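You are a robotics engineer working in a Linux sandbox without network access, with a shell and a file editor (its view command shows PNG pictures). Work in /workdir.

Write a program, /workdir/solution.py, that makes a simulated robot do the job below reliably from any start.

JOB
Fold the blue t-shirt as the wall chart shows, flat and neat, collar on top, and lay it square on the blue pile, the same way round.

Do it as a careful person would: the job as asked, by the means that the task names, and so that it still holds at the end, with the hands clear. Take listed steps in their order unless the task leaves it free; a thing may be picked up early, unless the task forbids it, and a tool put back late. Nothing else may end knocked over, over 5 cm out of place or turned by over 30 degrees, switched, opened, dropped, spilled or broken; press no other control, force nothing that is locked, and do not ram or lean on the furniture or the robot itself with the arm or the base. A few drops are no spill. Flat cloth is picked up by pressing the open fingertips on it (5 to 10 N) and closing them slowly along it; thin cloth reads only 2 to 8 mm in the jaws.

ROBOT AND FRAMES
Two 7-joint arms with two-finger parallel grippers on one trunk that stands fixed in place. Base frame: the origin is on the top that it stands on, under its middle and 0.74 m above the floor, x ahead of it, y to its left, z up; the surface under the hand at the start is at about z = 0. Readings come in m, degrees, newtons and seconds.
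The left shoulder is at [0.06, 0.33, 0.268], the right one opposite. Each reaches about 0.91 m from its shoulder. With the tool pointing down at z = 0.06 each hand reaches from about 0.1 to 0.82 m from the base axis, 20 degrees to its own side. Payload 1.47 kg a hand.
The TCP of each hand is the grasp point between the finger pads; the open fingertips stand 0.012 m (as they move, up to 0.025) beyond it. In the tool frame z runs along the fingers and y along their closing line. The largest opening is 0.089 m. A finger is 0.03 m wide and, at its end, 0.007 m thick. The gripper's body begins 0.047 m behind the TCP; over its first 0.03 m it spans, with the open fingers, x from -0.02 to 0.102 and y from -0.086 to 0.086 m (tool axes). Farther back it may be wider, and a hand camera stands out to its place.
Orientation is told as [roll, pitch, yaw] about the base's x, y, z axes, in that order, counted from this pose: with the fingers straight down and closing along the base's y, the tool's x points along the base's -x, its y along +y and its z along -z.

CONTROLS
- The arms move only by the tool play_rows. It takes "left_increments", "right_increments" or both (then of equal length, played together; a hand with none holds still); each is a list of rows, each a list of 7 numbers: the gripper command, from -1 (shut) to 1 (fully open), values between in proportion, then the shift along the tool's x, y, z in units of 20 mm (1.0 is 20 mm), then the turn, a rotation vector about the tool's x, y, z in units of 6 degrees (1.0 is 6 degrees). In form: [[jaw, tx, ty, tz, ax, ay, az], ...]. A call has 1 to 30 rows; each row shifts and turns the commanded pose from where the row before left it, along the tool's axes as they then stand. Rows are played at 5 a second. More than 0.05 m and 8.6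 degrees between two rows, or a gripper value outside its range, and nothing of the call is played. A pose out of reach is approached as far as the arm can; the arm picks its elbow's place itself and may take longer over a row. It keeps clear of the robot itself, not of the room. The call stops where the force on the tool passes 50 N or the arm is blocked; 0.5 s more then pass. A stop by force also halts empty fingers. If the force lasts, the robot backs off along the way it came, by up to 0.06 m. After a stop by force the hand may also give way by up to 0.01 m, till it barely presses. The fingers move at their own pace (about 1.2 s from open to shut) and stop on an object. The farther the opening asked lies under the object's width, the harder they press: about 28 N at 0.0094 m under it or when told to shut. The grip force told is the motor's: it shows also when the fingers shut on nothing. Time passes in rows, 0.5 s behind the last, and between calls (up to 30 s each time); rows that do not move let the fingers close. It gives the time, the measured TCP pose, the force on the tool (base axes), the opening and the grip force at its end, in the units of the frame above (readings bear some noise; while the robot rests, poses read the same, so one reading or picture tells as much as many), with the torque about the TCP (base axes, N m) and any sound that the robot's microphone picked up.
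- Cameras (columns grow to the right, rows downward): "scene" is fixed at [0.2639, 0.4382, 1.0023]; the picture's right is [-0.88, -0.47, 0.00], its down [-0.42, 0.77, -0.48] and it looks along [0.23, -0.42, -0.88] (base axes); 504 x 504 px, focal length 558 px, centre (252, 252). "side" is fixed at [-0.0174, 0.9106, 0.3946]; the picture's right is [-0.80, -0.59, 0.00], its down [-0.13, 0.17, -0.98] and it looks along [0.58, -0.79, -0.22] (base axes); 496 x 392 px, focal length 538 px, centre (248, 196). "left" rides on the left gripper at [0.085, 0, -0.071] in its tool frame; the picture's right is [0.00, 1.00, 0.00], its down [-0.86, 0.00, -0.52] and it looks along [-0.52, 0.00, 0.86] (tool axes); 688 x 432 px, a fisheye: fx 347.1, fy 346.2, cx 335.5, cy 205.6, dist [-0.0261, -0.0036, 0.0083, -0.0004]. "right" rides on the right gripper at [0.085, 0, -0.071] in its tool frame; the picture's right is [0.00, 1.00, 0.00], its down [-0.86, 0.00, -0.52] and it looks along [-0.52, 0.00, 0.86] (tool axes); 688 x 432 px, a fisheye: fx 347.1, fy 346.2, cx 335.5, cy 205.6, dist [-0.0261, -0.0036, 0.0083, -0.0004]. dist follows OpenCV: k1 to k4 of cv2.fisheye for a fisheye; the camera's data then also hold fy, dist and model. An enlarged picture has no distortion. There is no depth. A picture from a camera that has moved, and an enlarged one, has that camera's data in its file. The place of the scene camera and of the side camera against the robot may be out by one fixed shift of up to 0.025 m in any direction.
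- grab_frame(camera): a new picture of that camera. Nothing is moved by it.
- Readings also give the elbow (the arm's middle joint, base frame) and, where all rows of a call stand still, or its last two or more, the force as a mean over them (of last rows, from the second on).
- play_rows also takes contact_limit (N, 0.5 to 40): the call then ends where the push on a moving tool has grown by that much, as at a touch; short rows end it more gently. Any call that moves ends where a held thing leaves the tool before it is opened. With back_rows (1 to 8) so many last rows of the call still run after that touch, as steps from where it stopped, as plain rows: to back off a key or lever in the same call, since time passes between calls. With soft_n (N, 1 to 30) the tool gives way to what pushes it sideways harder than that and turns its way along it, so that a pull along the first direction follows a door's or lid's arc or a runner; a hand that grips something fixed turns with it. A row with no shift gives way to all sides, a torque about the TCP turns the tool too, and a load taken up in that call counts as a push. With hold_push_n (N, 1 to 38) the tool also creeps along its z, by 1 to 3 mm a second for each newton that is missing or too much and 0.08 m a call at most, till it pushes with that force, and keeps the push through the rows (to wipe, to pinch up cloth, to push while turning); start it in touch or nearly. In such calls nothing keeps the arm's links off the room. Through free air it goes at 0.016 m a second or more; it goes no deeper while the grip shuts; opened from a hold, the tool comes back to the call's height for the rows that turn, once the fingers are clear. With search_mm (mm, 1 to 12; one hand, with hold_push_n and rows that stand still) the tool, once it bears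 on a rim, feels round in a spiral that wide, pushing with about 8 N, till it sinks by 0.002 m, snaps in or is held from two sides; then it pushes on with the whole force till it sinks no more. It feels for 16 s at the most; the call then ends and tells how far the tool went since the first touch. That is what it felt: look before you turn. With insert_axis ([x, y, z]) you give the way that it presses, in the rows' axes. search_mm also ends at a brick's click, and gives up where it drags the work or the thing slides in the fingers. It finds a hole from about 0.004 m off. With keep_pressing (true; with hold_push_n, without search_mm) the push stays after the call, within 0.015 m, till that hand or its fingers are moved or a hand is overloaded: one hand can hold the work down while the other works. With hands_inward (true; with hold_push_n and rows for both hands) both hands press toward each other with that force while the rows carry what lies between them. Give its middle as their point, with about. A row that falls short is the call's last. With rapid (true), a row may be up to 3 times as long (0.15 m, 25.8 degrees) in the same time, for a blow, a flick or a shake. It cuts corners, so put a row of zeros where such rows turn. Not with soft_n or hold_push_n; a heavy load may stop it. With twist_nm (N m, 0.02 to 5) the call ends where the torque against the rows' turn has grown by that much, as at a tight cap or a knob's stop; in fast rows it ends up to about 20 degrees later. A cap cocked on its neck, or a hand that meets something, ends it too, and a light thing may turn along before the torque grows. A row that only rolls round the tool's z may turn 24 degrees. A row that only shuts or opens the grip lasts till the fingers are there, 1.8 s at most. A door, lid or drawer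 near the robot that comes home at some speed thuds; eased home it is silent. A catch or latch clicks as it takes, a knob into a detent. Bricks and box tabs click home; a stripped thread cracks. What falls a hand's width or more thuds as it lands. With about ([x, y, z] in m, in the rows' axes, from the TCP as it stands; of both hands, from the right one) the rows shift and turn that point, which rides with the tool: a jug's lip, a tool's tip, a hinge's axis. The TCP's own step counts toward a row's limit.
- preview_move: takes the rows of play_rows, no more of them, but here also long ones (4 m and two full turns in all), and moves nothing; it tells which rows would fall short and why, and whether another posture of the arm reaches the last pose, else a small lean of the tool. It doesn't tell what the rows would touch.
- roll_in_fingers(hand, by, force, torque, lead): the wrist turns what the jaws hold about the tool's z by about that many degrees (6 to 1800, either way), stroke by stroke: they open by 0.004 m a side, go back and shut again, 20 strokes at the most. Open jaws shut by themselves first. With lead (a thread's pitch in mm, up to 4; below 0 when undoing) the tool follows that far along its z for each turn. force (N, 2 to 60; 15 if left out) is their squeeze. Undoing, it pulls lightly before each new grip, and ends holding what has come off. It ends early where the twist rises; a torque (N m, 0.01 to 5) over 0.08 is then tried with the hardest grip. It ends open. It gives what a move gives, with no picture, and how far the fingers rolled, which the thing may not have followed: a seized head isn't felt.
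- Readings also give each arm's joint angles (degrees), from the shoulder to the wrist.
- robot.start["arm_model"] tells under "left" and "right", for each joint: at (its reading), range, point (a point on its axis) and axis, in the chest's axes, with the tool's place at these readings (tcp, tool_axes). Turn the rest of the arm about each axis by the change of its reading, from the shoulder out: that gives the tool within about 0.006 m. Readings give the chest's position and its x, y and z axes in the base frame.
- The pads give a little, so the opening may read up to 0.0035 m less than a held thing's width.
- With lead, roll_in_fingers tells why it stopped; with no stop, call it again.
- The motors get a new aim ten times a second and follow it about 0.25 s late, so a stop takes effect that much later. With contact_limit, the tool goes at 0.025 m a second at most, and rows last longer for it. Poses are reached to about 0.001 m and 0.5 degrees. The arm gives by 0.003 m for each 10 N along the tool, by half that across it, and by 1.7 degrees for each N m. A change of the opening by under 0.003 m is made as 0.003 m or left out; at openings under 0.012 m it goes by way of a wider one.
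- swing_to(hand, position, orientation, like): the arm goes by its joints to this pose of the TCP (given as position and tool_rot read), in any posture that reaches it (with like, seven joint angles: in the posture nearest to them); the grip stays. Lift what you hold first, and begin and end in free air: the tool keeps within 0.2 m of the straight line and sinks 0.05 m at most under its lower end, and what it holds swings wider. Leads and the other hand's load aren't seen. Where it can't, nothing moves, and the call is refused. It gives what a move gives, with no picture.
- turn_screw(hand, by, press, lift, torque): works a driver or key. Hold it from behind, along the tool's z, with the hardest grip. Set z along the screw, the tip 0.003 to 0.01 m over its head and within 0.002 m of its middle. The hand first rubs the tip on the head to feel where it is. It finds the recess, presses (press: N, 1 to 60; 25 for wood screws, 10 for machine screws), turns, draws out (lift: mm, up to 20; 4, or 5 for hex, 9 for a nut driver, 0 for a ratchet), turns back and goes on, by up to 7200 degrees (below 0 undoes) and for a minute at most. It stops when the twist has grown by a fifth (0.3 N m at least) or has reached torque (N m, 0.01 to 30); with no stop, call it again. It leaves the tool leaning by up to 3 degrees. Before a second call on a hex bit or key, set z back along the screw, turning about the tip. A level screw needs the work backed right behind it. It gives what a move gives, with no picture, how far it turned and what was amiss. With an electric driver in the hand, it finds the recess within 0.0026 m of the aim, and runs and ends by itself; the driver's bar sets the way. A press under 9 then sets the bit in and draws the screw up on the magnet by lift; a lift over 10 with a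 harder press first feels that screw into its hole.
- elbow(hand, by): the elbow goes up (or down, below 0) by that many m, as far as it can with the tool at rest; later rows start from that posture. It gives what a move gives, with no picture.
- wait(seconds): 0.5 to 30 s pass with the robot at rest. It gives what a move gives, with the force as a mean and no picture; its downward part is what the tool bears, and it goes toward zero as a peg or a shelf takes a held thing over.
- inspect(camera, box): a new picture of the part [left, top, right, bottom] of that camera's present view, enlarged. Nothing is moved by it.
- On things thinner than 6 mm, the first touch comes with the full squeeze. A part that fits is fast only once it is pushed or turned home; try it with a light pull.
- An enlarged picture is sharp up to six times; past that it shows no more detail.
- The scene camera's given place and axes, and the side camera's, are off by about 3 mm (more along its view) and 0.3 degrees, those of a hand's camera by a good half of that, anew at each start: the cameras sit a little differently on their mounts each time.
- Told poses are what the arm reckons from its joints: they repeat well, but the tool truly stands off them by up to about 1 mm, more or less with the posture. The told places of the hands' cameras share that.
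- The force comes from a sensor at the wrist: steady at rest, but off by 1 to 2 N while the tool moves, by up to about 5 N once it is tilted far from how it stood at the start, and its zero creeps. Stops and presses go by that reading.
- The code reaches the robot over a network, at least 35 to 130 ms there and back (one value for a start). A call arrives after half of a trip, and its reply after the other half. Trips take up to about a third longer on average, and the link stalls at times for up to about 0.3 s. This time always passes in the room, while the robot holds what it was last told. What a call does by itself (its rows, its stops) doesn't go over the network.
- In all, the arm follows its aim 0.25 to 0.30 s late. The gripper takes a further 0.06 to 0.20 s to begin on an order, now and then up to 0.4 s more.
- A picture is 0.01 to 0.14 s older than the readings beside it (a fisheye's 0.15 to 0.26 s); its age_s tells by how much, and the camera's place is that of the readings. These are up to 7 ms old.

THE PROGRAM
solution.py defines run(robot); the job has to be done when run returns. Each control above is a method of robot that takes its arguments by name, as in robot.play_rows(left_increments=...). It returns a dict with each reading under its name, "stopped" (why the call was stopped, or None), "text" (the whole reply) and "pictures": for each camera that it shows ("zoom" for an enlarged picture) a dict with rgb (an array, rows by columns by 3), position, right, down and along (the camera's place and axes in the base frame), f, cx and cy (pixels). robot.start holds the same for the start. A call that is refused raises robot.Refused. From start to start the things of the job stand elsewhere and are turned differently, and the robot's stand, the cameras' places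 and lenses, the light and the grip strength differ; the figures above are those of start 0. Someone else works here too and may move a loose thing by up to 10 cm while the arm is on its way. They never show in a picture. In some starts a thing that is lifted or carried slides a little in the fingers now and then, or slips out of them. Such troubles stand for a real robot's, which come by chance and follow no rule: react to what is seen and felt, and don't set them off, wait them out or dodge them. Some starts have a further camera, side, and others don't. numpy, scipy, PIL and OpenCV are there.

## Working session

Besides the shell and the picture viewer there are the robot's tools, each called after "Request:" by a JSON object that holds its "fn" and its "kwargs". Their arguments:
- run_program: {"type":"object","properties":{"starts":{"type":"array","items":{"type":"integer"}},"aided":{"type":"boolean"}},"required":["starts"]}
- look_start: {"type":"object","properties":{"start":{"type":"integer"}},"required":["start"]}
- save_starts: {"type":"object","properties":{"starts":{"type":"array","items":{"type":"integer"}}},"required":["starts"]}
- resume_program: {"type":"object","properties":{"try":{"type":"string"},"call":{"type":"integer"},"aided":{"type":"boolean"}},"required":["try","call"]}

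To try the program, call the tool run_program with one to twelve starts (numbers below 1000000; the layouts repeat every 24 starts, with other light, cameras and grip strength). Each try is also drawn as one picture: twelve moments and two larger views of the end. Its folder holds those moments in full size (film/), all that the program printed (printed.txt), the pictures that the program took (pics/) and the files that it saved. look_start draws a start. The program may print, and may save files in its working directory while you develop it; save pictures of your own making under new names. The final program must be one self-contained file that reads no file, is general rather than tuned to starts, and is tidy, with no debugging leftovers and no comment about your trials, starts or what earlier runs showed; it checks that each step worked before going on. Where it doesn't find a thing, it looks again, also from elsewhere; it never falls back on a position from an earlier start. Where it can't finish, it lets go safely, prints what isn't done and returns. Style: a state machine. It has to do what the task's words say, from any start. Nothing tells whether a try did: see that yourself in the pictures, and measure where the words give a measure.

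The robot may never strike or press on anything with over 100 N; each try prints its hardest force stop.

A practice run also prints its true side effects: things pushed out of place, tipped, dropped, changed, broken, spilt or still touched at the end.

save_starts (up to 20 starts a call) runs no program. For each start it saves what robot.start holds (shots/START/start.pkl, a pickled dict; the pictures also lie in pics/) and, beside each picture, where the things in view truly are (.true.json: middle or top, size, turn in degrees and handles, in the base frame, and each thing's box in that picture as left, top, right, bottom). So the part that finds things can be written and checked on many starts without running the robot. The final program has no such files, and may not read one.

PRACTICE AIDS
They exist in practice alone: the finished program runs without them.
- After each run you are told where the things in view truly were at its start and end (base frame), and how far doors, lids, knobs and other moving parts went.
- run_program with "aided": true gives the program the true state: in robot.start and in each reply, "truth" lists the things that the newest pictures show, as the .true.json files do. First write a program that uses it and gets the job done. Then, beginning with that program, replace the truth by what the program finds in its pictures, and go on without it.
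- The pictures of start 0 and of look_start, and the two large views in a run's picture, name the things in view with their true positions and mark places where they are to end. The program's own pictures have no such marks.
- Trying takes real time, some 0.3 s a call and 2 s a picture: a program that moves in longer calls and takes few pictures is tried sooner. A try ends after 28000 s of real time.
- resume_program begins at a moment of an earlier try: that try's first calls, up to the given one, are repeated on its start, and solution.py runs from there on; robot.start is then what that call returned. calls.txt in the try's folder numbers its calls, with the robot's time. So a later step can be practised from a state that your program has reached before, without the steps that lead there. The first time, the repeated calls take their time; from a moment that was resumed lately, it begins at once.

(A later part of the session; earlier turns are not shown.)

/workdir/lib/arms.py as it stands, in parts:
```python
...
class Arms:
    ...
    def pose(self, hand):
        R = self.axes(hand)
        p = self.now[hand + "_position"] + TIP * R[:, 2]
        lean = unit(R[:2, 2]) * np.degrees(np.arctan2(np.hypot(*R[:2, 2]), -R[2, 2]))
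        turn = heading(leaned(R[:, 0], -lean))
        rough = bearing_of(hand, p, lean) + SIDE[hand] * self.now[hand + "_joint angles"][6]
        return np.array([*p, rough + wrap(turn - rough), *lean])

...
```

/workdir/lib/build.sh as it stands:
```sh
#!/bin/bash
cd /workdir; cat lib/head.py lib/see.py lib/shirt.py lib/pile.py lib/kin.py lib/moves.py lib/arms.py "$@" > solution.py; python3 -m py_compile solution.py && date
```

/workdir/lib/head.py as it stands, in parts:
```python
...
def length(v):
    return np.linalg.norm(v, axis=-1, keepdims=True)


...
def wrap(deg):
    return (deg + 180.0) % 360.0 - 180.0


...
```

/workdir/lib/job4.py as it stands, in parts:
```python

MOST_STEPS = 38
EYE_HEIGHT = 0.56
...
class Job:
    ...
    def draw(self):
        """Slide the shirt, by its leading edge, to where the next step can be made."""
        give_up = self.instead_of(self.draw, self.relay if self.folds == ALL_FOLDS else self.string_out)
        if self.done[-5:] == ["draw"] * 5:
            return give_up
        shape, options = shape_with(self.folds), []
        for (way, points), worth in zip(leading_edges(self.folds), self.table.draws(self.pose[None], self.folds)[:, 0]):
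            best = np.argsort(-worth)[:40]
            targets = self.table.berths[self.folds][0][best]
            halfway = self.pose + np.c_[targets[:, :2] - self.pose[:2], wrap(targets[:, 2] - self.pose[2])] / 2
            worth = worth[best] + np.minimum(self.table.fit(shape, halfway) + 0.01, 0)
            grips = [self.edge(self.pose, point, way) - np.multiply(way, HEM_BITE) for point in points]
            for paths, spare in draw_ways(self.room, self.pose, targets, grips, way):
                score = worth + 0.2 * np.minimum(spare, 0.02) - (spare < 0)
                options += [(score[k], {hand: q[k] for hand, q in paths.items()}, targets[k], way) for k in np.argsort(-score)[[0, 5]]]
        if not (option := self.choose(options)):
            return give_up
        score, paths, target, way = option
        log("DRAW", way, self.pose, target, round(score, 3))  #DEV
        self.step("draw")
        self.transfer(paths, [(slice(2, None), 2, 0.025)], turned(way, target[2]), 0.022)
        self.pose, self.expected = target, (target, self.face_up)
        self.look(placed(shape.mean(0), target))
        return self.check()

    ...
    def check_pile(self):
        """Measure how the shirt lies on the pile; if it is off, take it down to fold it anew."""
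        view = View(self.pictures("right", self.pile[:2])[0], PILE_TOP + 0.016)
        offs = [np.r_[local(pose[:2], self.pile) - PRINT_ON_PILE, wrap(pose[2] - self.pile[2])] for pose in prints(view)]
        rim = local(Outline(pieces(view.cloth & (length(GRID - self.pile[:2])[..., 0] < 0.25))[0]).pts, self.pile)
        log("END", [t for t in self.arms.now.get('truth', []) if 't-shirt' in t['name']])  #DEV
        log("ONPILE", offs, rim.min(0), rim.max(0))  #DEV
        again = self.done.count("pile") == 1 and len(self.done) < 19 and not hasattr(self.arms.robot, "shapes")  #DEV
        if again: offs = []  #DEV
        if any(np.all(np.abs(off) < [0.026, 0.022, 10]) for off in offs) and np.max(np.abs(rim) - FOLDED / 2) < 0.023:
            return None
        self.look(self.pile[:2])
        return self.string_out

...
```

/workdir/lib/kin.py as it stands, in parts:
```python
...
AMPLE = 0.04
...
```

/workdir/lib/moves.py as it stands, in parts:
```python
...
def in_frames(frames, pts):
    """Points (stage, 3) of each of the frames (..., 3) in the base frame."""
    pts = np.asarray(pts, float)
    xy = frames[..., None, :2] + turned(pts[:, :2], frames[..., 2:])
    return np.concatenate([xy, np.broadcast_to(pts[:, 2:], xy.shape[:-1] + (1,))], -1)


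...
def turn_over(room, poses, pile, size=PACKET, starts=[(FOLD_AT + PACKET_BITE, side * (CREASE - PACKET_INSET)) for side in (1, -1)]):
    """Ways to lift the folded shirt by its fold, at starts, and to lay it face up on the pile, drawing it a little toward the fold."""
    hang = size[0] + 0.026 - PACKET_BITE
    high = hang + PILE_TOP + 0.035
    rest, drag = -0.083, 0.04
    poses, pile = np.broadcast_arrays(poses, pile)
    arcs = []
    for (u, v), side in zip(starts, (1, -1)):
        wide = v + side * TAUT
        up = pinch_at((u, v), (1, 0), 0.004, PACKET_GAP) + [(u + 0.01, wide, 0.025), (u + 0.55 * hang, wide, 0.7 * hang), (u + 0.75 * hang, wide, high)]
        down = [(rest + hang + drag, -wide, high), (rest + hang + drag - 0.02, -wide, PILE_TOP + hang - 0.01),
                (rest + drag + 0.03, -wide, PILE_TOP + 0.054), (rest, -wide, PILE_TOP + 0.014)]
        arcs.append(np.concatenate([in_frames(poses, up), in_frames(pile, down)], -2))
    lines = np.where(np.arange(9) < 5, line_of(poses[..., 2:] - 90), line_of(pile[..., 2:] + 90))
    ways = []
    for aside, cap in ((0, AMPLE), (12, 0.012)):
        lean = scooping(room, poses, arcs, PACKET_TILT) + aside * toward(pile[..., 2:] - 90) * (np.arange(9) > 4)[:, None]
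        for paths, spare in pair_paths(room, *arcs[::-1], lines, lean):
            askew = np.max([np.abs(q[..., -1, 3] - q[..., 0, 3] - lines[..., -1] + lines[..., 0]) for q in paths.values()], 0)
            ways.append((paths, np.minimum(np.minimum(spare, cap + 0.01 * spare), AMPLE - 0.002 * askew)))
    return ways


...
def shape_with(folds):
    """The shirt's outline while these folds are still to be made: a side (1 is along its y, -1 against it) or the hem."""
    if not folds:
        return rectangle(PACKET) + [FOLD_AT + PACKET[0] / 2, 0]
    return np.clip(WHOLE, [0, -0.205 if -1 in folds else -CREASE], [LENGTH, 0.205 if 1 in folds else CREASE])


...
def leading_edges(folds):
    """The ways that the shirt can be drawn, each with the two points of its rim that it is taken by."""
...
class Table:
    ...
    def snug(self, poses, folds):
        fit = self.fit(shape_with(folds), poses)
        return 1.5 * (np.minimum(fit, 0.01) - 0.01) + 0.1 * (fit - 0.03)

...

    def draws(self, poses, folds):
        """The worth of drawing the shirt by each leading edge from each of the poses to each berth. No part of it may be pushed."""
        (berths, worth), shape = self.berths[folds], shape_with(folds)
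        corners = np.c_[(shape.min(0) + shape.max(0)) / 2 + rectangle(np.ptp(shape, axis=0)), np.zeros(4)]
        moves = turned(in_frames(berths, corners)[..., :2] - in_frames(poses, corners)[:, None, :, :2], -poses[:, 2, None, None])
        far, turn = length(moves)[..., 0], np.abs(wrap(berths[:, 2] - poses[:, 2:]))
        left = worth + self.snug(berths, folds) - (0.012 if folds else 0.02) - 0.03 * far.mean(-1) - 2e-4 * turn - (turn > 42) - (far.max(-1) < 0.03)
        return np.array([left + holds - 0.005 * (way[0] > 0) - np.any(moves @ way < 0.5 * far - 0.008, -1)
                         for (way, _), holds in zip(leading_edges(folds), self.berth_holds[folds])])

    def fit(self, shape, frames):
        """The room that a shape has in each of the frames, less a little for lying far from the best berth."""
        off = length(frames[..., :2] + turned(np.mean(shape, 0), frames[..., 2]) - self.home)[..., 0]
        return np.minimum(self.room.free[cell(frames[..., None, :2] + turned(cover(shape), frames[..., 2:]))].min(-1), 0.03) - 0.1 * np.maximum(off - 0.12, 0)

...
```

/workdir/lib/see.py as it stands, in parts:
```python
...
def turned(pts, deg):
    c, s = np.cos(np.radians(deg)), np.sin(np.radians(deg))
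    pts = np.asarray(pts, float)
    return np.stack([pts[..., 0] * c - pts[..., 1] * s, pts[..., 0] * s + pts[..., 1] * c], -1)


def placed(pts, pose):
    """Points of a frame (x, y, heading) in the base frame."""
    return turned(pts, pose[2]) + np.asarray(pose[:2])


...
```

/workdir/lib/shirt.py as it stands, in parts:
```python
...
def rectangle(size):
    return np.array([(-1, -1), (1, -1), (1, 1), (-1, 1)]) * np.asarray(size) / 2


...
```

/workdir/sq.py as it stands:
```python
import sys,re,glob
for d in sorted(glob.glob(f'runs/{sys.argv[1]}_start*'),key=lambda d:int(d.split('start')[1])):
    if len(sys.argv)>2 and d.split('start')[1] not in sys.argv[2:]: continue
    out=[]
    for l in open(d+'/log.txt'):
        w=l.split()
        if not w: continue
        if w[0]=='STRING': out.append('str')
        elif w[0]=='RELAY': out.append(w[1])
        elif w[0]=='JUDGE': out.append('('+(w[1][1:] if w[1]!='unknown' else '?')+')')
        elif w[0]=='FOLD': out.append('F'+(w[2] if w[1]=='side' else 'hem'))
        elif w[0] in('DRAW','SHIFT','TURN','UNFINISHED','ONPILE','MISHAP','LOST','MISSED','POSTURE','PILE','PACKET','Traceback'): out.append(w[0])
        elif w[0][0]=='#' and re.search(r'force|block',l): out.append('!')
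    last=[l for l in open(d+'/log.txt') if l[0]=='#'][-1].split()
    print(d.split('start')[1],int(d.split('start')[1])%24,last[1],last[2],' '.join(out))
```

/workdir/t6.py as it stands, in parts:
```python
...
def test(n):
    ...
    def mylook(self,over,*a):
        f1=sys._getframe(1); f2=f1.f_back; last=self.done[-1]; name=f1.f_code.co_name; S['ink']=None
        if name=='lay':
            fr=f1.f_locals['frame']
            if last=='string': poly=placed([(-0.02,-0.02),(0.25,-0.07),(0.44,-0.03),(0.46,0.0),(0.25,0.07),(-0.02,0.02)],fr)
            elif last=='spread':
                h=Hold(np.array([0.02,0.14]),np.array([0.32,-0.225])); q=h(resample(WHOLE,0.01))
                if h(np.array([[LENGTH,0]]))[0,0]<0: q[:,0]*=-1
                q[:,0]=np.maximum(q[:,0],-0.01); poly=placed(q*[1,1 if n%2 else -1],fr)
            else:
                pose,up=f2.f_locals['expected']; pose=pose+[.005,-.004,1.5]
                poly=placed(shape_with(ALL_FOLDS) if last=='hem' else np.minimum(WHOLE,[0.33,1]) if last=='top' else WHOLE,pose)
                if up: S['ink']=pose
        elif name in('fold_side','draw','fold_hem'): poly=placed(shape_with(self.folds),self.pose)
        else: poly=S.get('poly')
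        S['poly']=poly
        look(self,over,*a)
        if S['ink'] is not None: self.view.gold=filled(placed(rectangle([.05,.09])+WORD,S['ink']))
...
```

```bash
cd /workdir; cat lib/see.py lib/shirt.py lib/pile.py
```

```text
CELL = 0.002
ORIGIN = np.array([0.0, -0.55])
CELLS = (430, 650)
GRID = np.moveaxis(np.mgrid[:CELLS[0], :CELLS[1]], 0, -1) * CELL + ORIGIN
FINGER_ROW = 246


def cell(p):
    ij = np.rint((np.asarray(p)[..., :2] - ORIGIN) / CELL).astype(int)
    return np.clip(ij[..., 0], 0, CELLS[0] - 1), np.clip(ij[..., 1], 0, CELLS[1] - 1)


def turned(pts, deg):
    c, s = np.cos(np.radians(deg)), np.sin(np.radians(deg))
    pts = np.asarray(pts, float)
    return np.stack([pts[..., 0] * c - pts[..., 1] * s, pts[..., 0] * s + pts[..., 1] * c], -1)


def placed(pts, pose):
    """Points of a frame (x, y, heading) in the base frame."""
    return turned(pts, pose[2]) + np.asarray(pose[:2])


def local(pts, pose):
    return turned(np.asarray(pts) - np.asarray(pose[:2]), -pose[2])


def distance_to(mask):
    return cv2.distanceTransform((~mask).astype(np.uint8), cv2.DIST_L2, 5) * CELL


def signed_distance(mask):
    return distance_to(mask) - distance_to(~mask)


def grown(mask, by):
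    return distance_to(mask) <= by


def shrunk(mask, by):
    return distance_to(~mask) > by


def pieces(mask):
    """The connected parts of a mask, largest first."""
    _, labels, stats, _ = cv2.connectedComponentsWithStats(mask.astype(np.uint8))
    return [labels == k + 1 for k in np.argsort(-stats[1:, 4])[:12]]


def area(mask):
    return float(mask.sum()) * CELL**2


class View:
    """Hand camera pictures laid on a level plane and sorted by colour."""

    def __init__(self, pictures, z=0.003):
        self.pictures = pictures
        self.rgb = np.zeros((*CELLS, 3), np.float32)
        best = np.zeros(CELLS)
        for c in pictures:
            uv = project(c, np.dstack([GRID, np.full(CELLS, z)])).astype(np.float32)
            room = np.minimum(np.minimum(uv[..., 1] - 2, FINGER_ROW - uv[..., 1]), np.minimum(uv[..., 0], c["rgb"].shape[1] - uv[..., 0]) - 2)
            top = cv2.remap(np.ascontiguousarray(c["rgb"]), uv[..., 0], uv[..., 1], cv2.INTER_LINEAR)
            self.rgb[room > best] = top[room > best]
            best = np.maximum(best, room)
        self.seen = best > 0
        r, g, b = np.moveaxis(cv2.GaussianBlur(self.rgb, (0, 0), 0.6), -1, 0)
        navy = cv2.morphologyEx(((b > 1.35 * g + 2) & (b > 1.6 * r + 2)).astype(np.uint8), cv2.MORPH_CLOSE, np.ones((3, 3))) > 0
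        core = shrunk(navy, 0.006)
        around = distance_to(core)
        warm, green, light = np.log((r + 4) / (b + 4)), np.log((g + 4) / np.sqrt((r + 4) * (b + 4))), np.log(g + 4)
        ring = self.seen & (around > 0.025) & (around < 0.08) & (GRID[..., 0] > 0.12)
        warm, green, light = (v - np.median(v[ring if ring.any() else self.seen]) for v in (warm, green, light))
        navy &= grown((warm < -1.0) & (light < -0.9), 0.005)
        gold = (warm > 0.33) & (green > 0.06) & (light > -0.9) & (around < 0.045)
        self.cloth = ndimage.binary_opening(ndimage.binary_fill_holes(ndimage.binary_closing(navy | gold, iterations=2)))
        self.gold = gold & self.cloth
        self.red = (r > 1.7 * g + 15) & self.cloth
        self.ink = self.cloth & ~navy & shrunk(self.cloth, 0.005) | self.gold
        warm, green = (cv2.GaussianBlur(v, (0, 0), 1.3) for v in (warm, green))
        glare = np.maximum((self.rgb[..., 0] - 190) / 400, np.clip(0.6 * (light - 0.1), 0, 0.07))
        self.bare = self.seen & (warm > -0.11 - glare) & (warm < 0.28) & (np.abs(green) < 0.07) & (light > -1.1)


class Room:
    """Distances to what stands round the work, and the lean that keeps a hand off the tall things."""

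    def __init__(self, bare, blue):
        floor = bare | grown(blue, 0.014)
        floor = cv2.morphologyEx(floor.astype(np.uint8), cv2.MORPH_CLOSE, np.ones((2, 2))) > 0
        floor = pieces(shrunk(floor, 0.004))[0]
        taken = grown(shrunk(~grown(floor, 0.004), 0.003), 0.003)
        from_base = np.min([length(GRID - SHOULDER[hand][:2])[..., 0] - BASE_RADIUS for hand in HANDS] + [length(GRID)[..., 0] - MAST_RADIUS], 0)
        off_robot = (GRID[..., 0] > 0.08) & (from_base > 0.045)
        tall = np.any([piece for piece in pieces(taken & off_robot) if area(piece) > 0.03 and piece[-1].any()] + [np.zeros(CELLS, bool)], 0)
        inside = np.pad(np.ones(np.subtract(CELLS, 2), bool), 1)
        self.from_tall = signed_distance(tall)
        self.from_loose = signed_distance(taken & ~tall & off_robot | ~inside & (GRID[..., 0] > 0.03))
        self.from_any = np.min([signed_distance(taken | (GRID[..., 0] < 0.03)), from_base, 5 * from_base, self.from_loose - 0.025], 0)
        slope = np.stack(np.gradient(ndimage.gaussian_filter(self.from_tall, 5), CELL), -1)
        self.shy = -slope * np.clip((0.1 - self.from_tall) * 400, 0, 28)[..., None]
        self.from_low = self.free = None
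        self.barred = []

    def put_pile(self, outline):
        """Enter the pile: free is the room for cloth, from_low the room for fingers on the table."""
        from_pile = signed_distance(filled(outline))
        self.free, self.from_low = np.minimum(self.from_any, from_pile), np.minimum(self.from_loose, from_pile)




FLIP = np.array([1, -1])
LENGTH, BODY = 0.436, 0.157
FOLDED = np.array([0.229, 0.189])
HEM, ARMPIT, CUFF, SLEEVE, SEAM = np.array([(0, BODY), (0.255, 0.16), (0.243, 0.196), (0.321, 0.246), (0.393, 0.139)])
HALF = np.array([(0, 0), HEM, ARMPIT, CUFF, SLEEVE, (0.36, 0.195), SEAM, (0.422, 0.066), (LENGTH, 0.052), (0.425, 0.03), (0.421, 0)])
WHOLE = np.vstack([HALF[::-1] * FLIP, HALF[1:]])
WORD = np.array([0.282, 0.0])


def resample(pts, step, closed=False):
    pts = np.vstack([pts, pts[:1]]) if closed else np.asarray(pts)
    s = np.r_[0, np.cumsum(np.linalg.norm(np.diff(pts, axis=0), axis=1))]
    t = np.linspace(0, s[-1], int(s[-1] / step) + 1, endpoint=not closed)
    return np.stack([np.interp(t, s, pts[:, k]) for k in (0, 1)], -1)


def normals(pts, span):
    """Outward normals of a closed rim that runs anticlockwise."""
    d = np.roll(pts, -span, 0) - np.roll(pts, span, 0)
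    return turned(d / (length(d) + 1e-12), -90)


def filled(polygon):
    mask = np.zeros(CELLS, np.uint8)
    cv2.fillPoly(mask, [np.rint((np.asarray(polygon) - ORIGIN) / CELL).astype(np.int32)[:, ::-1]], 1)
    return mask > 0


def rectangle(size):
    return np.array([(-1, -1), (1, -1), (1, 1), (-1, 1)]) * np.asarray(size) / 2


class Pattern:
    """The rim of a flat shape, in its own frame."""

    def __init__(self, polygon):
        self.polygon = np.asarray(polygon, float)[::-1] if cv2.contourArea(np.float32(polygon), True) < 0 else np.asarray(polygon, float)
        self.pts = resample(self.polygon, 0.008, closed=True)
        self.normal = normals(self.pts, 1)
        self.outside = distance_to(filled(self.polygon + [0.2, 0.1]))

    def beyond(self, pts):
        return self.outside[cell(pts + [0.2, 0.1])]


class Outline:
    """The rim of a patch of cloth, and fits of patterns to it."""

    def __init__(self, mask):
        self.mask = mask
        rim = max(cv2.findContours(mask.astype(np.uint8), cv2.RETR_EXTERNAL, cv2.CHAIN_APPROX_NONE)[0], key=len)[:, 0, ::-1]
        rim = ndimage.gaussian_filter1d(rim * CELL + ORIGIN, 1.0, axis=0, mode="wrap")
        if cv2.contourArea(np.float32(rim), True) < 0:
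            rim = rim[::-1]
        self.pts = resample(rim, CELL, closed=True)
        self.normal = normals(self.pts, 4)
        self.pts += self.normal * CELL / 2
        index = np.full(CELLS, -1)
        index[cell(self.pts)] = np.arange(len(self.pts))
        self.nearest = index[tuple(ndimage.distance_transform_edt(index < 0, return_distances=False, return_indices=True))]
        self.area = area(mask)
        self.middle = GRID[mask].mean(0)
        self.inside = GRID[::8, ::8][mask[::8, ::8]]

    def gaps(self, pts, nrm):
        k = self.nearest[cell(pts)]
        return k, np.linalg.norm(self.pts[k] - pts, axis=-1), np.sum(self.normal[k] * nrm, -1)

    def match(self, pattern, poses, slack=0.009):
        """How well each point of a pattern's rim lies on this rim, from 0 to 1."""
        poses = np.asarray(poses)[..., None, :]
        _, d, agree = self.gaps(turned(pattern.pts, poses[..., 2]) + poses[..., :2], turned(pattern.normal, poses[..., 2]))
        return np.clip((agree - 0.6) / 0.3, 0, 1) / (1 + (d / slack) ** 3)

    def score(self, pattern, poses, slack=0.009):
        poses = np.asarray(poses)
        spill = pattern.beyond(turned(self.inside - poses[..., None, :2], -poses[..., 2:]))
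        return self.match(pattern, poses, slack).mean(-1) - np.minimum(spill / 0.03, 1).mean(-1)

    def settle(self, pattern, pose, part=slice(None)):
        """Slide a pattern, or a part of it, from pose onto the rim."""
        pose = np.array(pose, float)
        for reach in (0.025, 0.02, 0.015, 0.012, 0.01, 0.01):
            p, n = placed(pattern.pts[part], pose), turned(pattern.normal[part], pose[2])
            k, d, agree = self.gaps(p, n)
            w = (agree > 0.75) / (1 + (d / reach) ** 2) ** 2
            mid = p.mean(0)
            J = np.column_stack([n, np.sum(turned(p - mid, 90) * n, 1)])
            x = np.linalg.solve(J.T @ (J * w[:, None]) + np.diag([0.1, 0.1, 0.001]), J.T @ (w * np.sum((self.pts[k] - p) * n, 1)))
            pose = np.array([*(mid + turned(pose[:2] - mid, np.degrees(x[2])) + x[:2]), wrap(pose[2] + np.degrees(x[2]))])
        return pose

    def find(self, pattern):
        """Fits of a pattern anywhere on the rim, as score and pose, the best first."""
        p, n = self.pts[::5], self.normal[::5]
        a, m = pattern.pts[::9], pattern.normal[::9]
        turn = np.degrees(np.arctan2(n[:, 1], n[:, 0])[:, None] - np.arctan2(m[:, 1], m[:, 0])).ravel()
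        poses = np.c_[np.repeat(p, len(a), 0) - turned(np.tile(a, (len(p), 1)), turn), turn]
        poses = poses[pattern.beyond(turned(self.middle - poses[:, :2], -poses[:, 2])) == 0]
        poses = poses[np.argsort(-self.score(pattern, poses, 0.016))]
        fits = []
        while len(poses) and len(fits) < 10:
            pose = self.settle(pattern, poses[0])
            fits.append((float(self.score(pattern, pose)), pose))
            poses = poses[(np.abs(wrap(poses[:, 2] - poses[0, 2])) > 12) | (length(poses[:, :2] - poses[0, :2])[:, 0] > 0.05)]
        return sorted(fits, key=lambda fit: -fit[0])


SHIRT = Pattern(WHOLE[1:])


PRINT_ON_PILE = np.array([-0.037, 0.004])
WORD_SLANT = 1.5
PILE_TOP = 0.042


def prints(view):
    """Poses of the whole chest prints in view: the middle of the gold word, heading for the red star."""
    found = []
    for piece in pieces(grown(view.gold, 0.008)):
        word = GRID[piece & view.gold]
        if not 0.0017 < len(word) * CELL**2 < 0.0042:
            continue
        middle = word.mean(0)
        star = GRID[view.red]
        star = star[np.abs(length(star - middle)[:, 0] - 0.042) < 0.016]
        if len(star) > 30:
            short = np.linalg.eigh(np.cov(word.T))[1][:, 0]
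            found.append(np.array([*middle, heading(short * np.sign(short @ (star.mean(0) - middle))) - WORD_SLANT]))
    return found


def find_pile(view, last=None):
    best = None
    for pose in prints(view):
        pose[:2] = placed(-PRINT_ON_PILE, pose)
        inside, around = (filled(placed(rectangle(FOLDED + more), pose)) for more in (-0.03, 0.09))
        score = view.cloth[inside].mean() - view.cloth[around & ~grown(inside, 0.035)].mean()
        if last is not None:
            score += 1 - np.linalg.norm(pose[:2] - last[:2]) / 0.12
        if score > 0.6 and (best is None or score > best[0]):
            best = score, pose
    return last if best is None else best[1]


def shadow_of(pose, eye):
    """The cells of a view from eye that the pile hides."""
    foot = placed(rectangle(FOLDED + 0.026), pose)
    top = eye[:2] + (foot - eye[:2]) * eye[2] / (eye[2] - PILE_TOP)
    return filled(cv2.convexHull(np.vstack([foot, top]).astype(np.float32))[:, 0])
```

```bash
cd /workdir; python3 - <<'EOF'
import re
p='lib/moves.py'; s=open(p).read()
old=s[s.index('    def draws(self, poses, folds):'):s.index('    def fit(self, shape, frames):')]
new='''    def draws(self, poses, folds, leeway=0.0):
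        """The worth of drawing the shirt by each leading edge from each of the poses to each berth. No part may be pushed by over leeway."""
        (berths, worth), shape = self.berths[folds], shape_with(folds)
        corners = np.c_[(shape.min(0) + shape.max(0)) / 2 + rectangle(np.ptp(shape, axis=0)), np.zeros(4)]
        moves = turned(in_frames(berths, corners)[..., :2] - in_frames(poses, corners)[:, None, :, :2], -poses[:, 2, None, None])
        far, turn = length(moves)[..., 0], np.abs(wrap(berths[:, 2] - poses[:, 2:]))
        left = worth + self.snug(berths, folds) - (0.012 if folds else 0.02) - 0.03 * far.mean(-1) - 2e-4 * turn
        left -= (turn > 42 + 400 * leeway) | (far.max(-1) < 0.03)
        worths = []
        for (way, _), holds in zip(leading_edges(folds), self.berth_holds[folds]):
            pushed = np.maximum(0.5 * far - 0.008 - moves @ way, 0).max(-1)
            worths.append(left + holds - 0.005 * (way[0] > 0) - pushed - (pushed > leeway))
        return np.array(worths)

'''
s=s.replace(old,new)
s=s.replace("for aside, cap in ((0, AMPLE), (12, 0.012)):","for aside, cap in ((0, AMPLE), (12, 0.002)):")
open(p,'w').write(s)
p='lib/job4.py'; s=open(p).read()
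s=s.replace("self.table.draws(self.pose[None], self.folds)[:, 0]):","self.table.draws(self.pose[None], self.folds, 0.01)[:, 0]):")
s=s.replace('''        again = self.done.count("pile") == 1 and len(self.done) < 19 and not hasattr(self.arms.robot, "shapes")  #DEV
        if again: offs = []  #DEV
''','')
s=s.replace("[0.026, 0.022, 10]","[0.026, 0.025, 10]")
open(p,'w').write(s)
EOF
bash lib/build.sh lib/job4.py; export OMP_NUM_THREADS=1; (python3 t26.py 6 10 2 8 11 > /tmp/a.txt 2>&1 &) ; python3 t26.py 16 18 23 1 0 > /tmp/b.txt 2>&1; sleep 5; cat /tmp/a.txt /tmp/b.txt
```

```text
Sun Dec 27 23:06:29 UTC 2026
== 6 32 s pile [ 0.247 -0.056 -4.446]
[  0.58   0.05 120.  ] [-0.064 -0.081 -0.086] fit 0.029 fold1 0.034 | draw(0, 1)->[0.5, 0.01, 110.0] fit 0.024 | fold-1 0.013 | fold0 0.023 | turn 0.002
== 10 33 s pile [  0.28   -0.124 -29.463]
[  0.48   0.03 100.  ] [-0.044 -0.048 -0.05 ] fit 0.028 fold1 0.012 | fold-1 0.035 | fold0 0.026 | turn 0.002
== 2 33 s pile [ 0.54  -0.127 33.252]
[  0.46   0.27 220.  ] [-0.064 -0.084 -0.114] fit 0.018 fold1 0.009 | draw(0, 1)->[0.48, 0.11, 220.0] fit 0.008 | fold-1 0.025 | fold0 0.026 | turn 0.002
== 8 27 s pile [ 0.232  0.019 24.042]
[  0.58   0.09 120.  ] [-0.118 -0.141 -0.145] fit 0.028 fold1 0.028 | draw(0, 1)->[0.5, 0.01, 110.0] fit 0.030 | fold-1 0.009 | fold0 0.023 | draw(-1, 0)->[0.7, 0.07, 150.0] fit 0.029 | draw(-1, 0)->[0.74, 0.11, 160.0] fit 0.010 | turn 0.016
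== 11 33 s pile [ 0.287 -0.261 -8.771]
[ 0.32 -0.11 90.  ] [-0.088 -0.094 -0.103] fit 0.028 fold1 0.018 | draw(0, 1)->[0.24, -0.11, 90.0] fit 0.030 | fold-1 0.027 | fold0 0.010 | draw(-1, 0)->[0.46, -0.17, 120.0] fit 0.030 | turn 0.002
== 16 25 s pile [ 0.485 -0.084 18.145]
[  0.44   0.21 210.  ] [-0.173 -0.226 -0.247] fit -0.002 fold1 0.006 | draw(0, 1)->[0.44, 0.17, 220.0] fit 0.003 | fold-1 0.011 | fold0 0.004 | turn 0.008
== 18 58 s pile [ 0.27  -0.265  6.432]
[  0.58   0.03 170.  ] [-0.    -0.004 -0.013] fit 0.03 fold1 0.040 | fold-1 0.022 | fold0 0.025 | turn 0.022
== 23 47 s pile [  0.311  -0.233 -23.018]
[  0.52   0.13 180.  ] [-0.013 -0.019 -0.022] fit 0.023 fold1 0.013 | fold-1 0.023 | fold0 0.017 | turn 0.023
== 1 22 s pile [ 0.488 -0.091 69.09 ]
[  0.44   0.27 220.  ] [-0.135 -0.214 -0.27 ] fit 0.002 fold1 0.003 | draw(0, 1)->[0.46, 0.27, 230.0] fit 0.027 | draw(1, 0)->[0.42, 0.23, 240.0] fit 0.008 | fold-1 0.006 | draw(1, 0)->[0.36, 0.19, 250.0] fit 0.012 | fold0 0.016 | turn 0.008
== 0 34 s pile [  0.415  -0.089 -31.454]
[  0.58   0.25 180.  ] [-0.031 -0.047 -0.056] fit 0.02 fold1 0.039 | draw(0, 1)->[0.56, 0.21, 190.0] fit 0.024 | fold-1 0.008 | fold0 0.022 | turn 0.024
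```

```bash
cd /workdir; export OMP_NUM_THREADS=1; cat t29.py | head -40; cat t12.py | head -30; python3 sq.py 021 2>&1 | cut -c1-600; python3 sq.py 020 2>&1 | cut -c1-500
```

```text
from lib.runs import *
def real(run):
    P=pics(run); sv=[load(f) for c,f in P[:4]]
    bare,blue=np.zeros((2,*CELLS),bool); pile=None
    for k in (0,2):
        v=View(sv[k:k+2]); eye=np.array(sv[k+1]['position']); bare|=v.bare; blue|=v.cloth&grown(v.bare&(length(GRID-eye[:2])[...,0]<.33),.12)
        pile=find_pile(View(sv[k:k+2],PILE_TOP-.002),pile)
    return View(sv[:2]),Room(bare,blue),pile
if __name__=='__main__':
  ims=[]
  for run in sys.argv[1:]:
    L,room,pile=real(run); T=Table(room,pile); B,W=T.berths[ALL_FOLDS]
    im=bright(L.rgb); im[room.from_tall<0]*=.5; im[(room.free<0)&(room.from_tall>0)]*=[1,.7,.7]
    ims.append(show(im,box=(0,.85,-.5,.7),k=.8,text=run,marks=[(placed(SHIRT.pts,B[0]),(0,0,255)),(placed(Pattern(shape_with(())).pts,T.berths[()][0][0]),(0,160,0))]))
  mont(ims,'v/a.png',2,ims[0].shape[0])
from lib.dev import *
def setup(n):
    if n in SURVEYS: sv=survey(n)
    elif n in (10,15): sv=None
    else: sv=survey(n)
    L=View(sv[:2]); pile=find_pile(View(sv[:2],0.038)); bare=L.bare|(View(sv[2:]).bare if len(sv)>2 else (GRID[...,1]<-.25)&(GRID[...,1]>-.45)&(GRID[...,0]<.55))
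    hidden=shadow_of(pile,np.array(sv[0]['position']))
    cloth=L.cloth&~hidden&grown(L.bare&(length(GRID-sv[0]['position'][:2])[...,0]<0.33),0.12)
    return L,Room(bare,pieces(ndimage.binary_opening(cloth))[0]|hidden),pile
if __name__=='__main__':
  ims=[]
  for n in map(int,sys.argv[1:]):
    L,room,pile=setup(n); t=time.time(); T=Table(room,pile); B,W=T.berths[ALL_FOLDS]; b=B[0]
    F=lambda b:np.round([most(w) for w in (side_fold(room,b,1),side_fold(room,b,-1),hem_fold(room,b),turn_over(room,b,pile))],3)
    print(n,round(time.time()-t),round(pile[2]),b,'fit',T.fit(shape_with(ALL_FOLDS),b).round(3),F(b),W[[0,10,40]],np.unique(B[W>W.max()-.012,2]).astype(int),'end',T.berths[()][0][0],T.berths[()][1][0].round(3))
    im=L.rgb.copy(); im[room.from_tall<0]*=.5
    ims.append(show(im,box=(0,.85,-.45,.64),k=.6,text=str(n),marks=[(placed(SHIRT.pts,b),(0,0,255))]))
  mont(ims,'v/a.png',6,ims[0].shape[0])
97 1 [6747s t=1297.2] (?) str (?) str (?) spread MISSED (.25) top MISHAP (?) str MISSED (?) str (?) str (?) str (?) spread (?) str (?) str (?) spread (.29) top (.63) hem (.52) top (.54) str (?) str (?) spread (.59) str (?) spread (.25) hem* (.52) side* (.54) str (?) str (?) str MISSED (?) spread (.34) str (?) str (?) spread (.33) side ! ! ! ! ! (.69) top (.58) hem (.54) side* MISHAP LOST (.55) side* (.54) hem* (.6) side* UNFINISHED
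100 4 [2547s t=427.0] (?) str (?) str (?) str (?) spread (.32) side (.79) hem* (.72) F1 DRAW F-1 Fhem PACKET TURN ONPILE
104 8 [3592s t=783.5] (?) str (?) str (.28) top MISHAP (?) str (?) spread (.59) hem* (.53) top (.57) hem* (.64) F1 DRAW (.49) side* (.8) F1 DRAW DRAW F-1 Fhem PACKET DRAW PACKET DRAW PACKET DRAW PACKET DRAW PACKET DRAW PACKET TURN ONPILE
106 10 [6192s t=1354.1] (?) str MISSED (?) str (?) spread (?) str (?) spread (.53) hem* (.75) hem* (.85) F1 str MISSED (?) str MISSED (?) str MISSED (?) spread (.28) top (.44) side* (.57) top (.53) hem* (.78) hem* (.72) F1 str (.26) side* (.52) top (.6) hem* (.76) F1 str MISSED (?) spread (.57) top (.6) hem* (.85) side* (.64) side* (.72) hem* (.49) top (.64) hem* (.77) F1 str (?) spread (.51) top (.56) hem* (.8) side* UNFINISHED
107 11 [2858s t=548.0] (?) str LOST (?) str (?) str (?) spread (?) str (?) spread (.55) hem* (.5) top (.57) hem* (.82) F1 DRAW F-1 Fhem PACKET DRAW PACKET TURN ONPILE
111 15 [2508s t=455.3] (?) str MISSED (?) str (?) spread (?) str (?) spread (.37) top (.61) hem* (.76) F1 DRAW F-1 MISSED Fhem PACKET TURN ONPILE
112 16 [2809s t=476.7] (?) str (?) str (?) spread (.46) str (?) spread (.34) side* (.51) hem* (.66) F1 DRAW F-1 DRAW DRAW Fhem PACKET TURN ONPILE
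113 17 [2019s t=367.1] (?) str (?) str (?) spread (.54) top POSTURE (.62) hem* (.81) F1 F-1 MISHAP LOST F-1 Fhem PACKET TURN ONPILE
116 20 [2102s t=386.2] (?) str (?) str (?) str MISSED (.33) top (.55) hem* (.78) F1 DRAW F-1 Fhem PACKET TURN ONPILE
117 21 [3393s t=665.3] (?) str (?) str (.28) top LOST (?) str (?) spread (.28) top LOST (?) str (?) spread (?) str (?) spread (.38) top (.7) hem* (.77) F1 DRAW F-1 Fhem PACKET TURN ONPILE
121 1 [7117s t=1279.6] (?) str (?) str (?) str (?) spread ! MISHAP (?) str (?) str (?) str (?) str (?) spread (.42) top (.52) side (.53) top (.54) side* ! MISHAP (.28) str (?) str (.25) top (?) str (?) str (.3) side* (.77) hem (.69) side* (.37) side (.45) str (?) str (.3) top ! (.34) side (?) str (?) str (?) str (?) spread (?) str (?) str (?) str (?) spread (.4) side* MISSED ! (.59) UNFINISHED
136 16 [2376s t=342.2] (?) str (?) spread (.42) hem* (.52) side* (.75) F1 F-1 Fhem PACKET DRAW PACKET TURN ONPILE
72 0 [3045s t=520.7] (?) str (?) str (?) str (?) spread (.37) top (.6) side* (.64) side* (.66) top (.62) hem* (.81) F1 DRAW F-1 Fhem PACKET TURN ONPILE
73 1 [3969s t=726.7] (?) str (?) str (?) spread (.45) top (.5) side ! ! (.41) side ! ! ! (.52) top (.59) side (.43) hem* (.46) str (?) str (?) str (?) spread (?) str MISSED (?) spread (.36) top (.58) side* ! MISHAP ! ! LOST (.59) top (.57) hem* ! POSTURE ! POSTURE UNFINISHED
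74 2 [3391s t=582.4] (?) str MISSED (?) str (.41) top (.59) hem* ! MISHAP (?) str (?) spread (.54) top (.62) side* ! (.62) top (.58) hem* (.84) F1 F-1 DRAW Fhem PACKET TURN ONPILE
75 3 [2507s t=424.3] (?) str LOST (?) str (?) str (?) spread (.58) side* (.67) side* (.79) F1 F-1 Fhem PACKET DRAW PACKET TURN ONPILE
78 6 [3718s t=641.1] (?) str (?) str (?) str (?) spread (?) str (.25) top LOST (?) str (?) spread (.56) top (.61) side (.82) side* (.79) F1 DRAW DRAW F-1 Fhem ! PACKET TURN ONPILE
80 8 [4221s t=834.3] (?) str (?) str (?) spread (.25) side (.62) hem* (.52) side (.56) side* LOST (.27) top (.28) str (?) str MISSED LOST (?) str MISSED (?) spread (?) str (?) str (?) spread (.57) hem* (.78) DRAW (.76) F1 DRAW F-1 Fhem PACKET DRAW PACKET DRAW UNFINISHED
81 9 [3814s t=622.4] (?) str (?) str MISSED (?) str (?) spread (.54) top (.59) side* (.67) side* (.81) side* (.75) top (.6) hem* (.56) top (.55) hem* (.83) F-1 F1 Fhem PACKET TURN ONPILE
83 11 [4496s t=819.0] (?) str (?) str (?) spread (?) str (?) str (?) spread (.54) top (.61) hem* (.4) side* (.45) str (?) spread (.48) top (.58) hem* (.63) side* (.78) F1 F-1 DRAW DRAW DRAW Fhem PACKET DRAW PACKET DRAW PACKET DRAW UNFINISHED
85 13 [2577s t=414.5] (?) str LOST (?) str (?) str (?) spread (.5) side* (.53) top (.61) hem* (.83) F-1 F1 Fhem PACKET TURN ONPILE
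88 16 [4735s t=762.0] (?) str (?) str (?) str (?) spread (?) str (?) str LOST (?) str (?) spread (.33) top ! (.47) side* (.62) side* (.48) hem* (.51) top ! ! MISHAP (?) str (.3) side* (?) str (?) str (?) str (?) str (?) str (?) spread (.44) top UNFINISHED
91 19 [3549s t=633.7] (?) str (?) str (?) spread (.35) top (.35) side* (.52) top (.52) side* (.62) side* (.74) top (.64) hem* (.76) F1 DRAW DRAW DRAW F-1 Fhem PACKET TURN ONPILE
94 22 [3812s t=666.0] (?) str MISSED (?) str (?) str (?) spread (.48) top (.41) side* (.51) top (.51) side* (.58) hem* (.68) top (.63) side* (.75) hem* (.69) F1 DRAW F-1 Fhem PACKET TURN ONPILE
```

```bash
cd /workdir; export OMP_NUM_THREADS=1; python3 - <<'EOF'
s=open('t6.py').read()
s=s.replace("elif name in('fold_side','draw','fold_hem'): poly=placed(shape_with(self.folds),self.pose)",
"elif name in('fold_side','draw','fold_hem'):\n            e=np.random.randn(3)*[.005,.005,2]*(1 if name=='draw' else .3); c=shape_with(self.folds).mean(0); poly=placed(turned(shape_with(self.folds)-c,e[2])+c+e[:2],self.pose)")
open('t6.py','w').write(s)
EOF
(timeout 560 python3 t6.py 6 10 2 6 > /tmp/a.txt 2>&1 &) ; timeout 560 python3 t6.py 8 11 16 6 > /tmp/b.txt 2>&1; sleep 15; cat /tmp/a.txt /tmp/b.txt
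```

```text
===== 6 39 s 387 sim
str | spread | top | hem*[ .601 .233 170.095] | side 1 -.055 | DRAW (0, 1) [ .623 .227 172.173] [ .56 .19 180. ] -.064 | DRAW (-1, 0) [ .555 .191 178.997] [ .62 .21 190. ] -.052 | side -1 -.011 | DRAW (0, -1) [ .618 .214 -169.942] [ .58 .25 190. ] -.02 | hem | TURN | ONPILE
===== 10 42 s 352 sim
str | spread | top | hem*[ .563 .1 150.095] | side 1 -.032 | DRAW (0, 1) [ .58 .081 151.079] [ .54 -.01 150. ] -.041 | side -1 -.03 | DRAW (0, -1) [ .519 -.026 147.558] [ .56 -.01 150. ] -.04 | hem | TURN | ONPILE
===== 2 40 s 389 sim
str | spread | top | hem*[ .187 -.152 69.948] | side -1 -.085 | DRAW (0, -1) [ .185 -.17 70.51 ] [ .24 -.17 70. ] -.095 | side 1 -.077 | hem | DRAW (-1, 0) [ .22 -.159 67.906] [ .4 -.25 110. ] -.075 | DRAW (-1, 0) [ .422 -.247 113.338] [ .54 -.25 150. ] -.052 | TURN | ONPILE
===== 6 40 s 386 sim
str | spread | top | hem*[ .601 .233 170.095] | side 1 -.055 | DRAW (0, 1) [ .626 .221 171.101] [ .56 .19 180. ] -.064 | DRAW (-1, 0) [ .554 .168 177.418] [ .62 .21 190. ] -.052 | side -1 -.01 | DRAW (0, -1) [ .62 .224 -168.767] [ .58 .25 190. ] -.02 | hem | TURN | ONPILE
===== 8 35 s 458 sim
str | spread | top | hem*[ .566 .182 139.428] | side 1 -.161 | DRAW (0, 1) [ .589 .168 142.674] [ .52 .05 130. ] -.171 | DRAW (-1, 0) [ .525 .051 132.075] [ .48 -.15 100. ] -.194 | side -1 -.083 | hem | DRAW (0, -1) [ .47 -.152 97.841] [ .52 -.17 90. ] -.167 | DRAW (0, 1) [ .514 -.166 90. ] [ .6 .01 130. ] -.142 | DRAW (-1, 0) [ .612 .019 131.405] [ .74 .11 160. ] -.067 | TURN | ONPILE
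Not done: the shirt does not lie neatly folded on the pile after many attempts
===== 11 74 s 1281 sim
str | spread | top | hem*[ .284 -.031 80.119] | side 1 -.094 | DRAW (-1, 0) [ .281 -.051 81.046] [ .18 -.09 80. ] -.089 | side -1 -.06 | hem | DRAW (-1, 0) [ .199 -.085 81.882] [ .46 -.19 120. ] -.061 | TURN | ONPILE | str | spread | top | hem*[ .284 -.031 80.119] | side 1 -.094 | DRAW (0, 1) [ .289 -.059 82.08 ] [ .24 -.11 90. ] -.086 | side -1 -.064 | DRAW (0, -1) [ .24 -.118 91.723] [ .3 -.09 90. ] -.074 | hem | DRAW (-1, 0) [ .31 -.095 91.301] [ .46 -.15 120. ] -.057 | TURN
===== 16 34 s 325 sim
str | spread | top | hem*[ .425 .217 220.2 ] | side 1 -.148 | DRAW (0, 1) [ .448 .222 -138.111] [ .44 .17 220. ] -.148 | side -1 -.043 | hem | TURN | ONPILE
===== 6 39 s 386 sim
str | spread | top | hem*[ .601 .233 170.095] | side 1 -.055 | DRAW (0, 1) [ .624 .222 171.111] [ .56 .19 180. ] -.064 | DRAW (-1, 0) [ .559 .209 -178.471] [ .62 .21 190. ] -.051 | side -1 -.008 | DRAW (0, -1) [ .612 .19 -172.633] [ .6 .19 180. ] -.013 | hem | TURN | ONPILE
```

```bash
cd /workdir; export OMP_NUM_THREADS=1; python3 - <<'EOF'
p='lib/head.py'; s=open(p).read()
doc='''"""Fold the blue t-shirt as the wall chart shows and lay it on the blue pile.

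The hand cameras map the table from above. The shirt is strung out, spread, and laid again by pairs of corners until it lies flat
and face down. Then its sides and sleeves are folded in, its hem is folded up to the collar, and it is turned over onto the pile.
After each step the shirt is looked at anew, and what is seen decides the next state.

Lengths are in metres, angles in degrees. The shirt's own frame has its origin in the middle of the hem and x toward the collar.
"""
'''
if not s.startswith('"""'): s=doc+s
open(p,'w').write(s)
p='lib/job4.py'; s=open(p).read()
s=s.replace("MOST_STEPS = 38","MOST_STEPS = 45")
open(p,'w').write(s)
open('lib/tidy.py','w').write('''import re,sys
s=''.join(l for l in open('/workdir/solution.py') if not l.rstrip().endswith('#DEV'))
s=re.sub(r'\\n{4,}','\\n\\n\\n',s); s=re.sub(r'\\n{3,}(    def )',r'\\n\\n\\1',s); s=s.rstrip()+'\\n'
open(sys.argv[1],'w').write(s)
''')
EOF
bash lib/build.sh lib/job4.py; python3 lib/tidy.py /tmp/final.py; python3 -m py_compile /tmp/final.py; wc /tmp/final.py; python3 -m pyflakes /tmp/final.py 2>&1 | head; grep -n "log(\|sys\.\|time\.\|truth" /tmp/final.py; head -30 /tmp/final.py; mkdir -p old/022; cp lib/{head,see,shirt,pile,kin,moves,arms,job4}.py old/022/; cp solution.py old/solution_022.py; timeout 300 python3 t6.py 18 23
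```

```text
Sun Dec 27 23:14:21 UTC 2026
 1432  9845 76109 /tmp/final.py
python3.13: No module named pyflakes
129:        warm, green, light = np.log((r + 4) / (b + 4)), np.log((g + 4) / np.sqrt((r + 4) * (b + 4))), np.log(g + 4)
"""Fold the blue t-shirt as the wall chart shows and lay it on the blue pile.

The hand cameras map the table from above. The shirt is strung out, spread, and laid again by pairs of corners until it lies flat
and face down. Then its sides and sleeves are folded in, its hem is folded up to the collar, and it is turned over onto the pile.
After each step the shirt is looked at anew, and what is seen decides the next state.

Lengths are in metres, angles in degrees. The shirt's own frame has its origin in the middle of the hem and x toward the collar.
"""

import cv2
import numpy as np
from scipy import ndimage
from scipy.spatial.transform import Rotation as Rot

HANDS = ("left", "right")
SIDE = {"left": 1.0, "right": -1.0}
SHOULDER = {hand: np.array([0.06, 0.33 * SIDE[hand], 0.268]) for hand in HANDS}
BASE_RADIUS, MAST_RADIUS = 0.066, 0.05
OPEN = 0.0888
TIP = 0.025
CAMERA_ON_HAND = np.array([0.085, 0.0, -0.071 - TIP])


def unit(v):
    return np.asarray(v, float) / max(np.linalg.norm(v), 1e-9)


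def length(v):
    return np.linalg.norm(v, axis=-1, keepdims=True)

Not done: the shirt does not lie neatly folded on the pile after many attempts
===== 18 127 s 1518 sim
str | spread | top | hem*[ .56 .033 170.031] | side 1 .013 | side -1 .013 | hem | TURN | ONPILE | str | spread | top | hem*[ .56 .033 170.031] | side 1 .013 | side -1 .013 | hem | TURN | ONPILE | str | spread | top | hem*[ .56 .033 170.031]
Not done: the shirt does not lie neatly folded on the pile after many attempts
===== 23 101 s 1574 sim
str | spread | top | hem*[ .521 .187 190.112] | side 1 -.01 | side -1 -.012 | hem | TURN | ONPILE | str | spread | top | hem*[ .521 .187 190.112] | side 1 -.01 | side -1 -.009 | hem | TURN | ONPILE | str | spread | top | hem*[ .521 .187 190.112]
```

```bash
cd /workdir; grep -h ONPILE /tmp/mock*/log.txt | tail -8 | cut -c1-200; for r in 020 021; do grep -H ONPILE runs/$r/*/log.txt | cut -c1-200; done
```

```text
ONPILE [array([ 0.005, -0.026,  0.438])] [-0.1   -0.108] [0.104 0.078]
ONPILE [array([ 0.015, -0.012,  0.47 ])] [-0.095 -0.096] [0.118 0.085]
ONPILE [array([-0.005, -0.023,  0.148])] [-0.109 -0.104] [0.095 0.078]
ONPILE [array([ 0.002, -0.02 ,  0.183])] [-0.108 -0.101] [0.1   0.079]
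ONPILE [array([-0.003, -0.017,  0.32 ])] [-0.106 -0.099] [0.1   0.078]
ONPILE [array([-0.007, -0.014,  0.224])] [-0.109 -0.096] [0.102 0.075]
ONPILE [array([-0.011, -0.019,  0.593])] [-0.114 -0.102] [0.099 0.077]
ONPILE [array([ 0.003, -0.023, -0.306])] [-0.103 -0.105] [0.104 0.078]grep: runs/020/*/log.txt: No such file or directory
grep: runs/021/*/log.txt: No such file or directory
```

```bash
cd /workdir; ls runs/021* | head; for f in $(ls -t /tmp/mock*/log.txt | head -2); do grep -h ONPILE $f | head -3 | cut -c1-200; echo; done; grep -r ONPILE runs/02[01]* --include=log.txt | cut -c1-200
```

```text
runs/021_start100:
calls.txt
film
film.png
log.txt
pics
printed.txt
solution.py

runs/021_start104:
ONPILE [array([ 0.01 , -0.025,  0.245])] [-0.096 -0.105] [0.107 0.08 ]
ONPILE [array([ 0.01 , -0.025,  0.245])] [-0.096 -0.105] [0.107 0.08 ]
ONPILE [array([ 0.01 , -0.025,  0.245])] [-0.096 -0.105] [0.107 0.08 ]

ONPILE [array([ 0.   , -0.015, -0.191])] [-0.104 -0.098] [0.105 0.08 ]

runs/020_start72/log.txt:ONPILE [array([-0.009,  0.008,  3.251])] [-0.121 -0.089] [0.106 0.094]
runs/020_start74/log.txt:ONPILE [array([-0.006, -0.007, -2.618])] [-0.116 -0.106] [0.099 0.088]
runs/020_start75/log.txt:ONPILE [array([-0.001, -0.016, -1.9  ])] [-0.119 -0.088] [0.109 0.096]
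runs/020_start78/log.txt:ONPILE [array([-0.018,  0.01 , -6.141])] [-0.126 -0.094] [0.107 0.1  ]
runs/020_start81/log.txt:ONPILE [array([-0.003,  0.002, -0.645])] [-0.113 -0.091] [0.107 0.096]
runs/020_start85/log.txt:ONPILE [array([-0.008, -0.001,  1.337])] [-0.121 -0.094] [0.104 0.097]
runs/020_start91/log.txt:ONPILE [array([-0.027, -0.003,  1.744])] [-0.129 -0.097] [0.109 0.092]
runs/020_start94/log.txt:ONPILE [array([ 0.001, -0.006,  5.983])] [-0.117 -0.096] [0.104 0.109]
runs/021_start100/log.txt:ONPILE [array([-0.013,  0.009,  1.903])] [-0.123 -0.09 ] [0.105 0.103]
runs/021_start104/log.txt:ONPILE [array([-0.001, -0.004, -1.72 ])] [-0.112 -0.111] [0.111 0.087]
runs/021_start107/log.txt:ONPILE [array([ 0.003, -0.017, -6.45 ])] [-0.115 -0.11 ] [0.104 0.087]
runs/021_start111/log.txt:ONPILE [array([-0.004, -0.02 ,  0.433])] [-0.118 -0.094] [0.106 0.086]
runs/021_start112/log.txt:ONPILE [array([-0.007, -0.008, -4.628])] [-0.12  -0.106] [0.101 0.089]
runs/021_start113/log.txt:ONPILE [array([-0.007, -0.007, -3.911])] [-0.12  -0.096] [0.107 0.098]
runs/021_start116/log.txt:ONPILE [array([-0.002, -0.001, -3.72 ])] [-0.111 -0.095] [0.107 0.098]
runs/021_start117/log.txt:ONPILE [array([-0.006, -0.011,  3.988])] [-0.112 -0.099] [0.103 0.086]
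runs/021_start136/log.txt:ONPILE [array([-0.008,  0.009,  0.184])] [-0.115 -0.085] [0.105 0.093]
```

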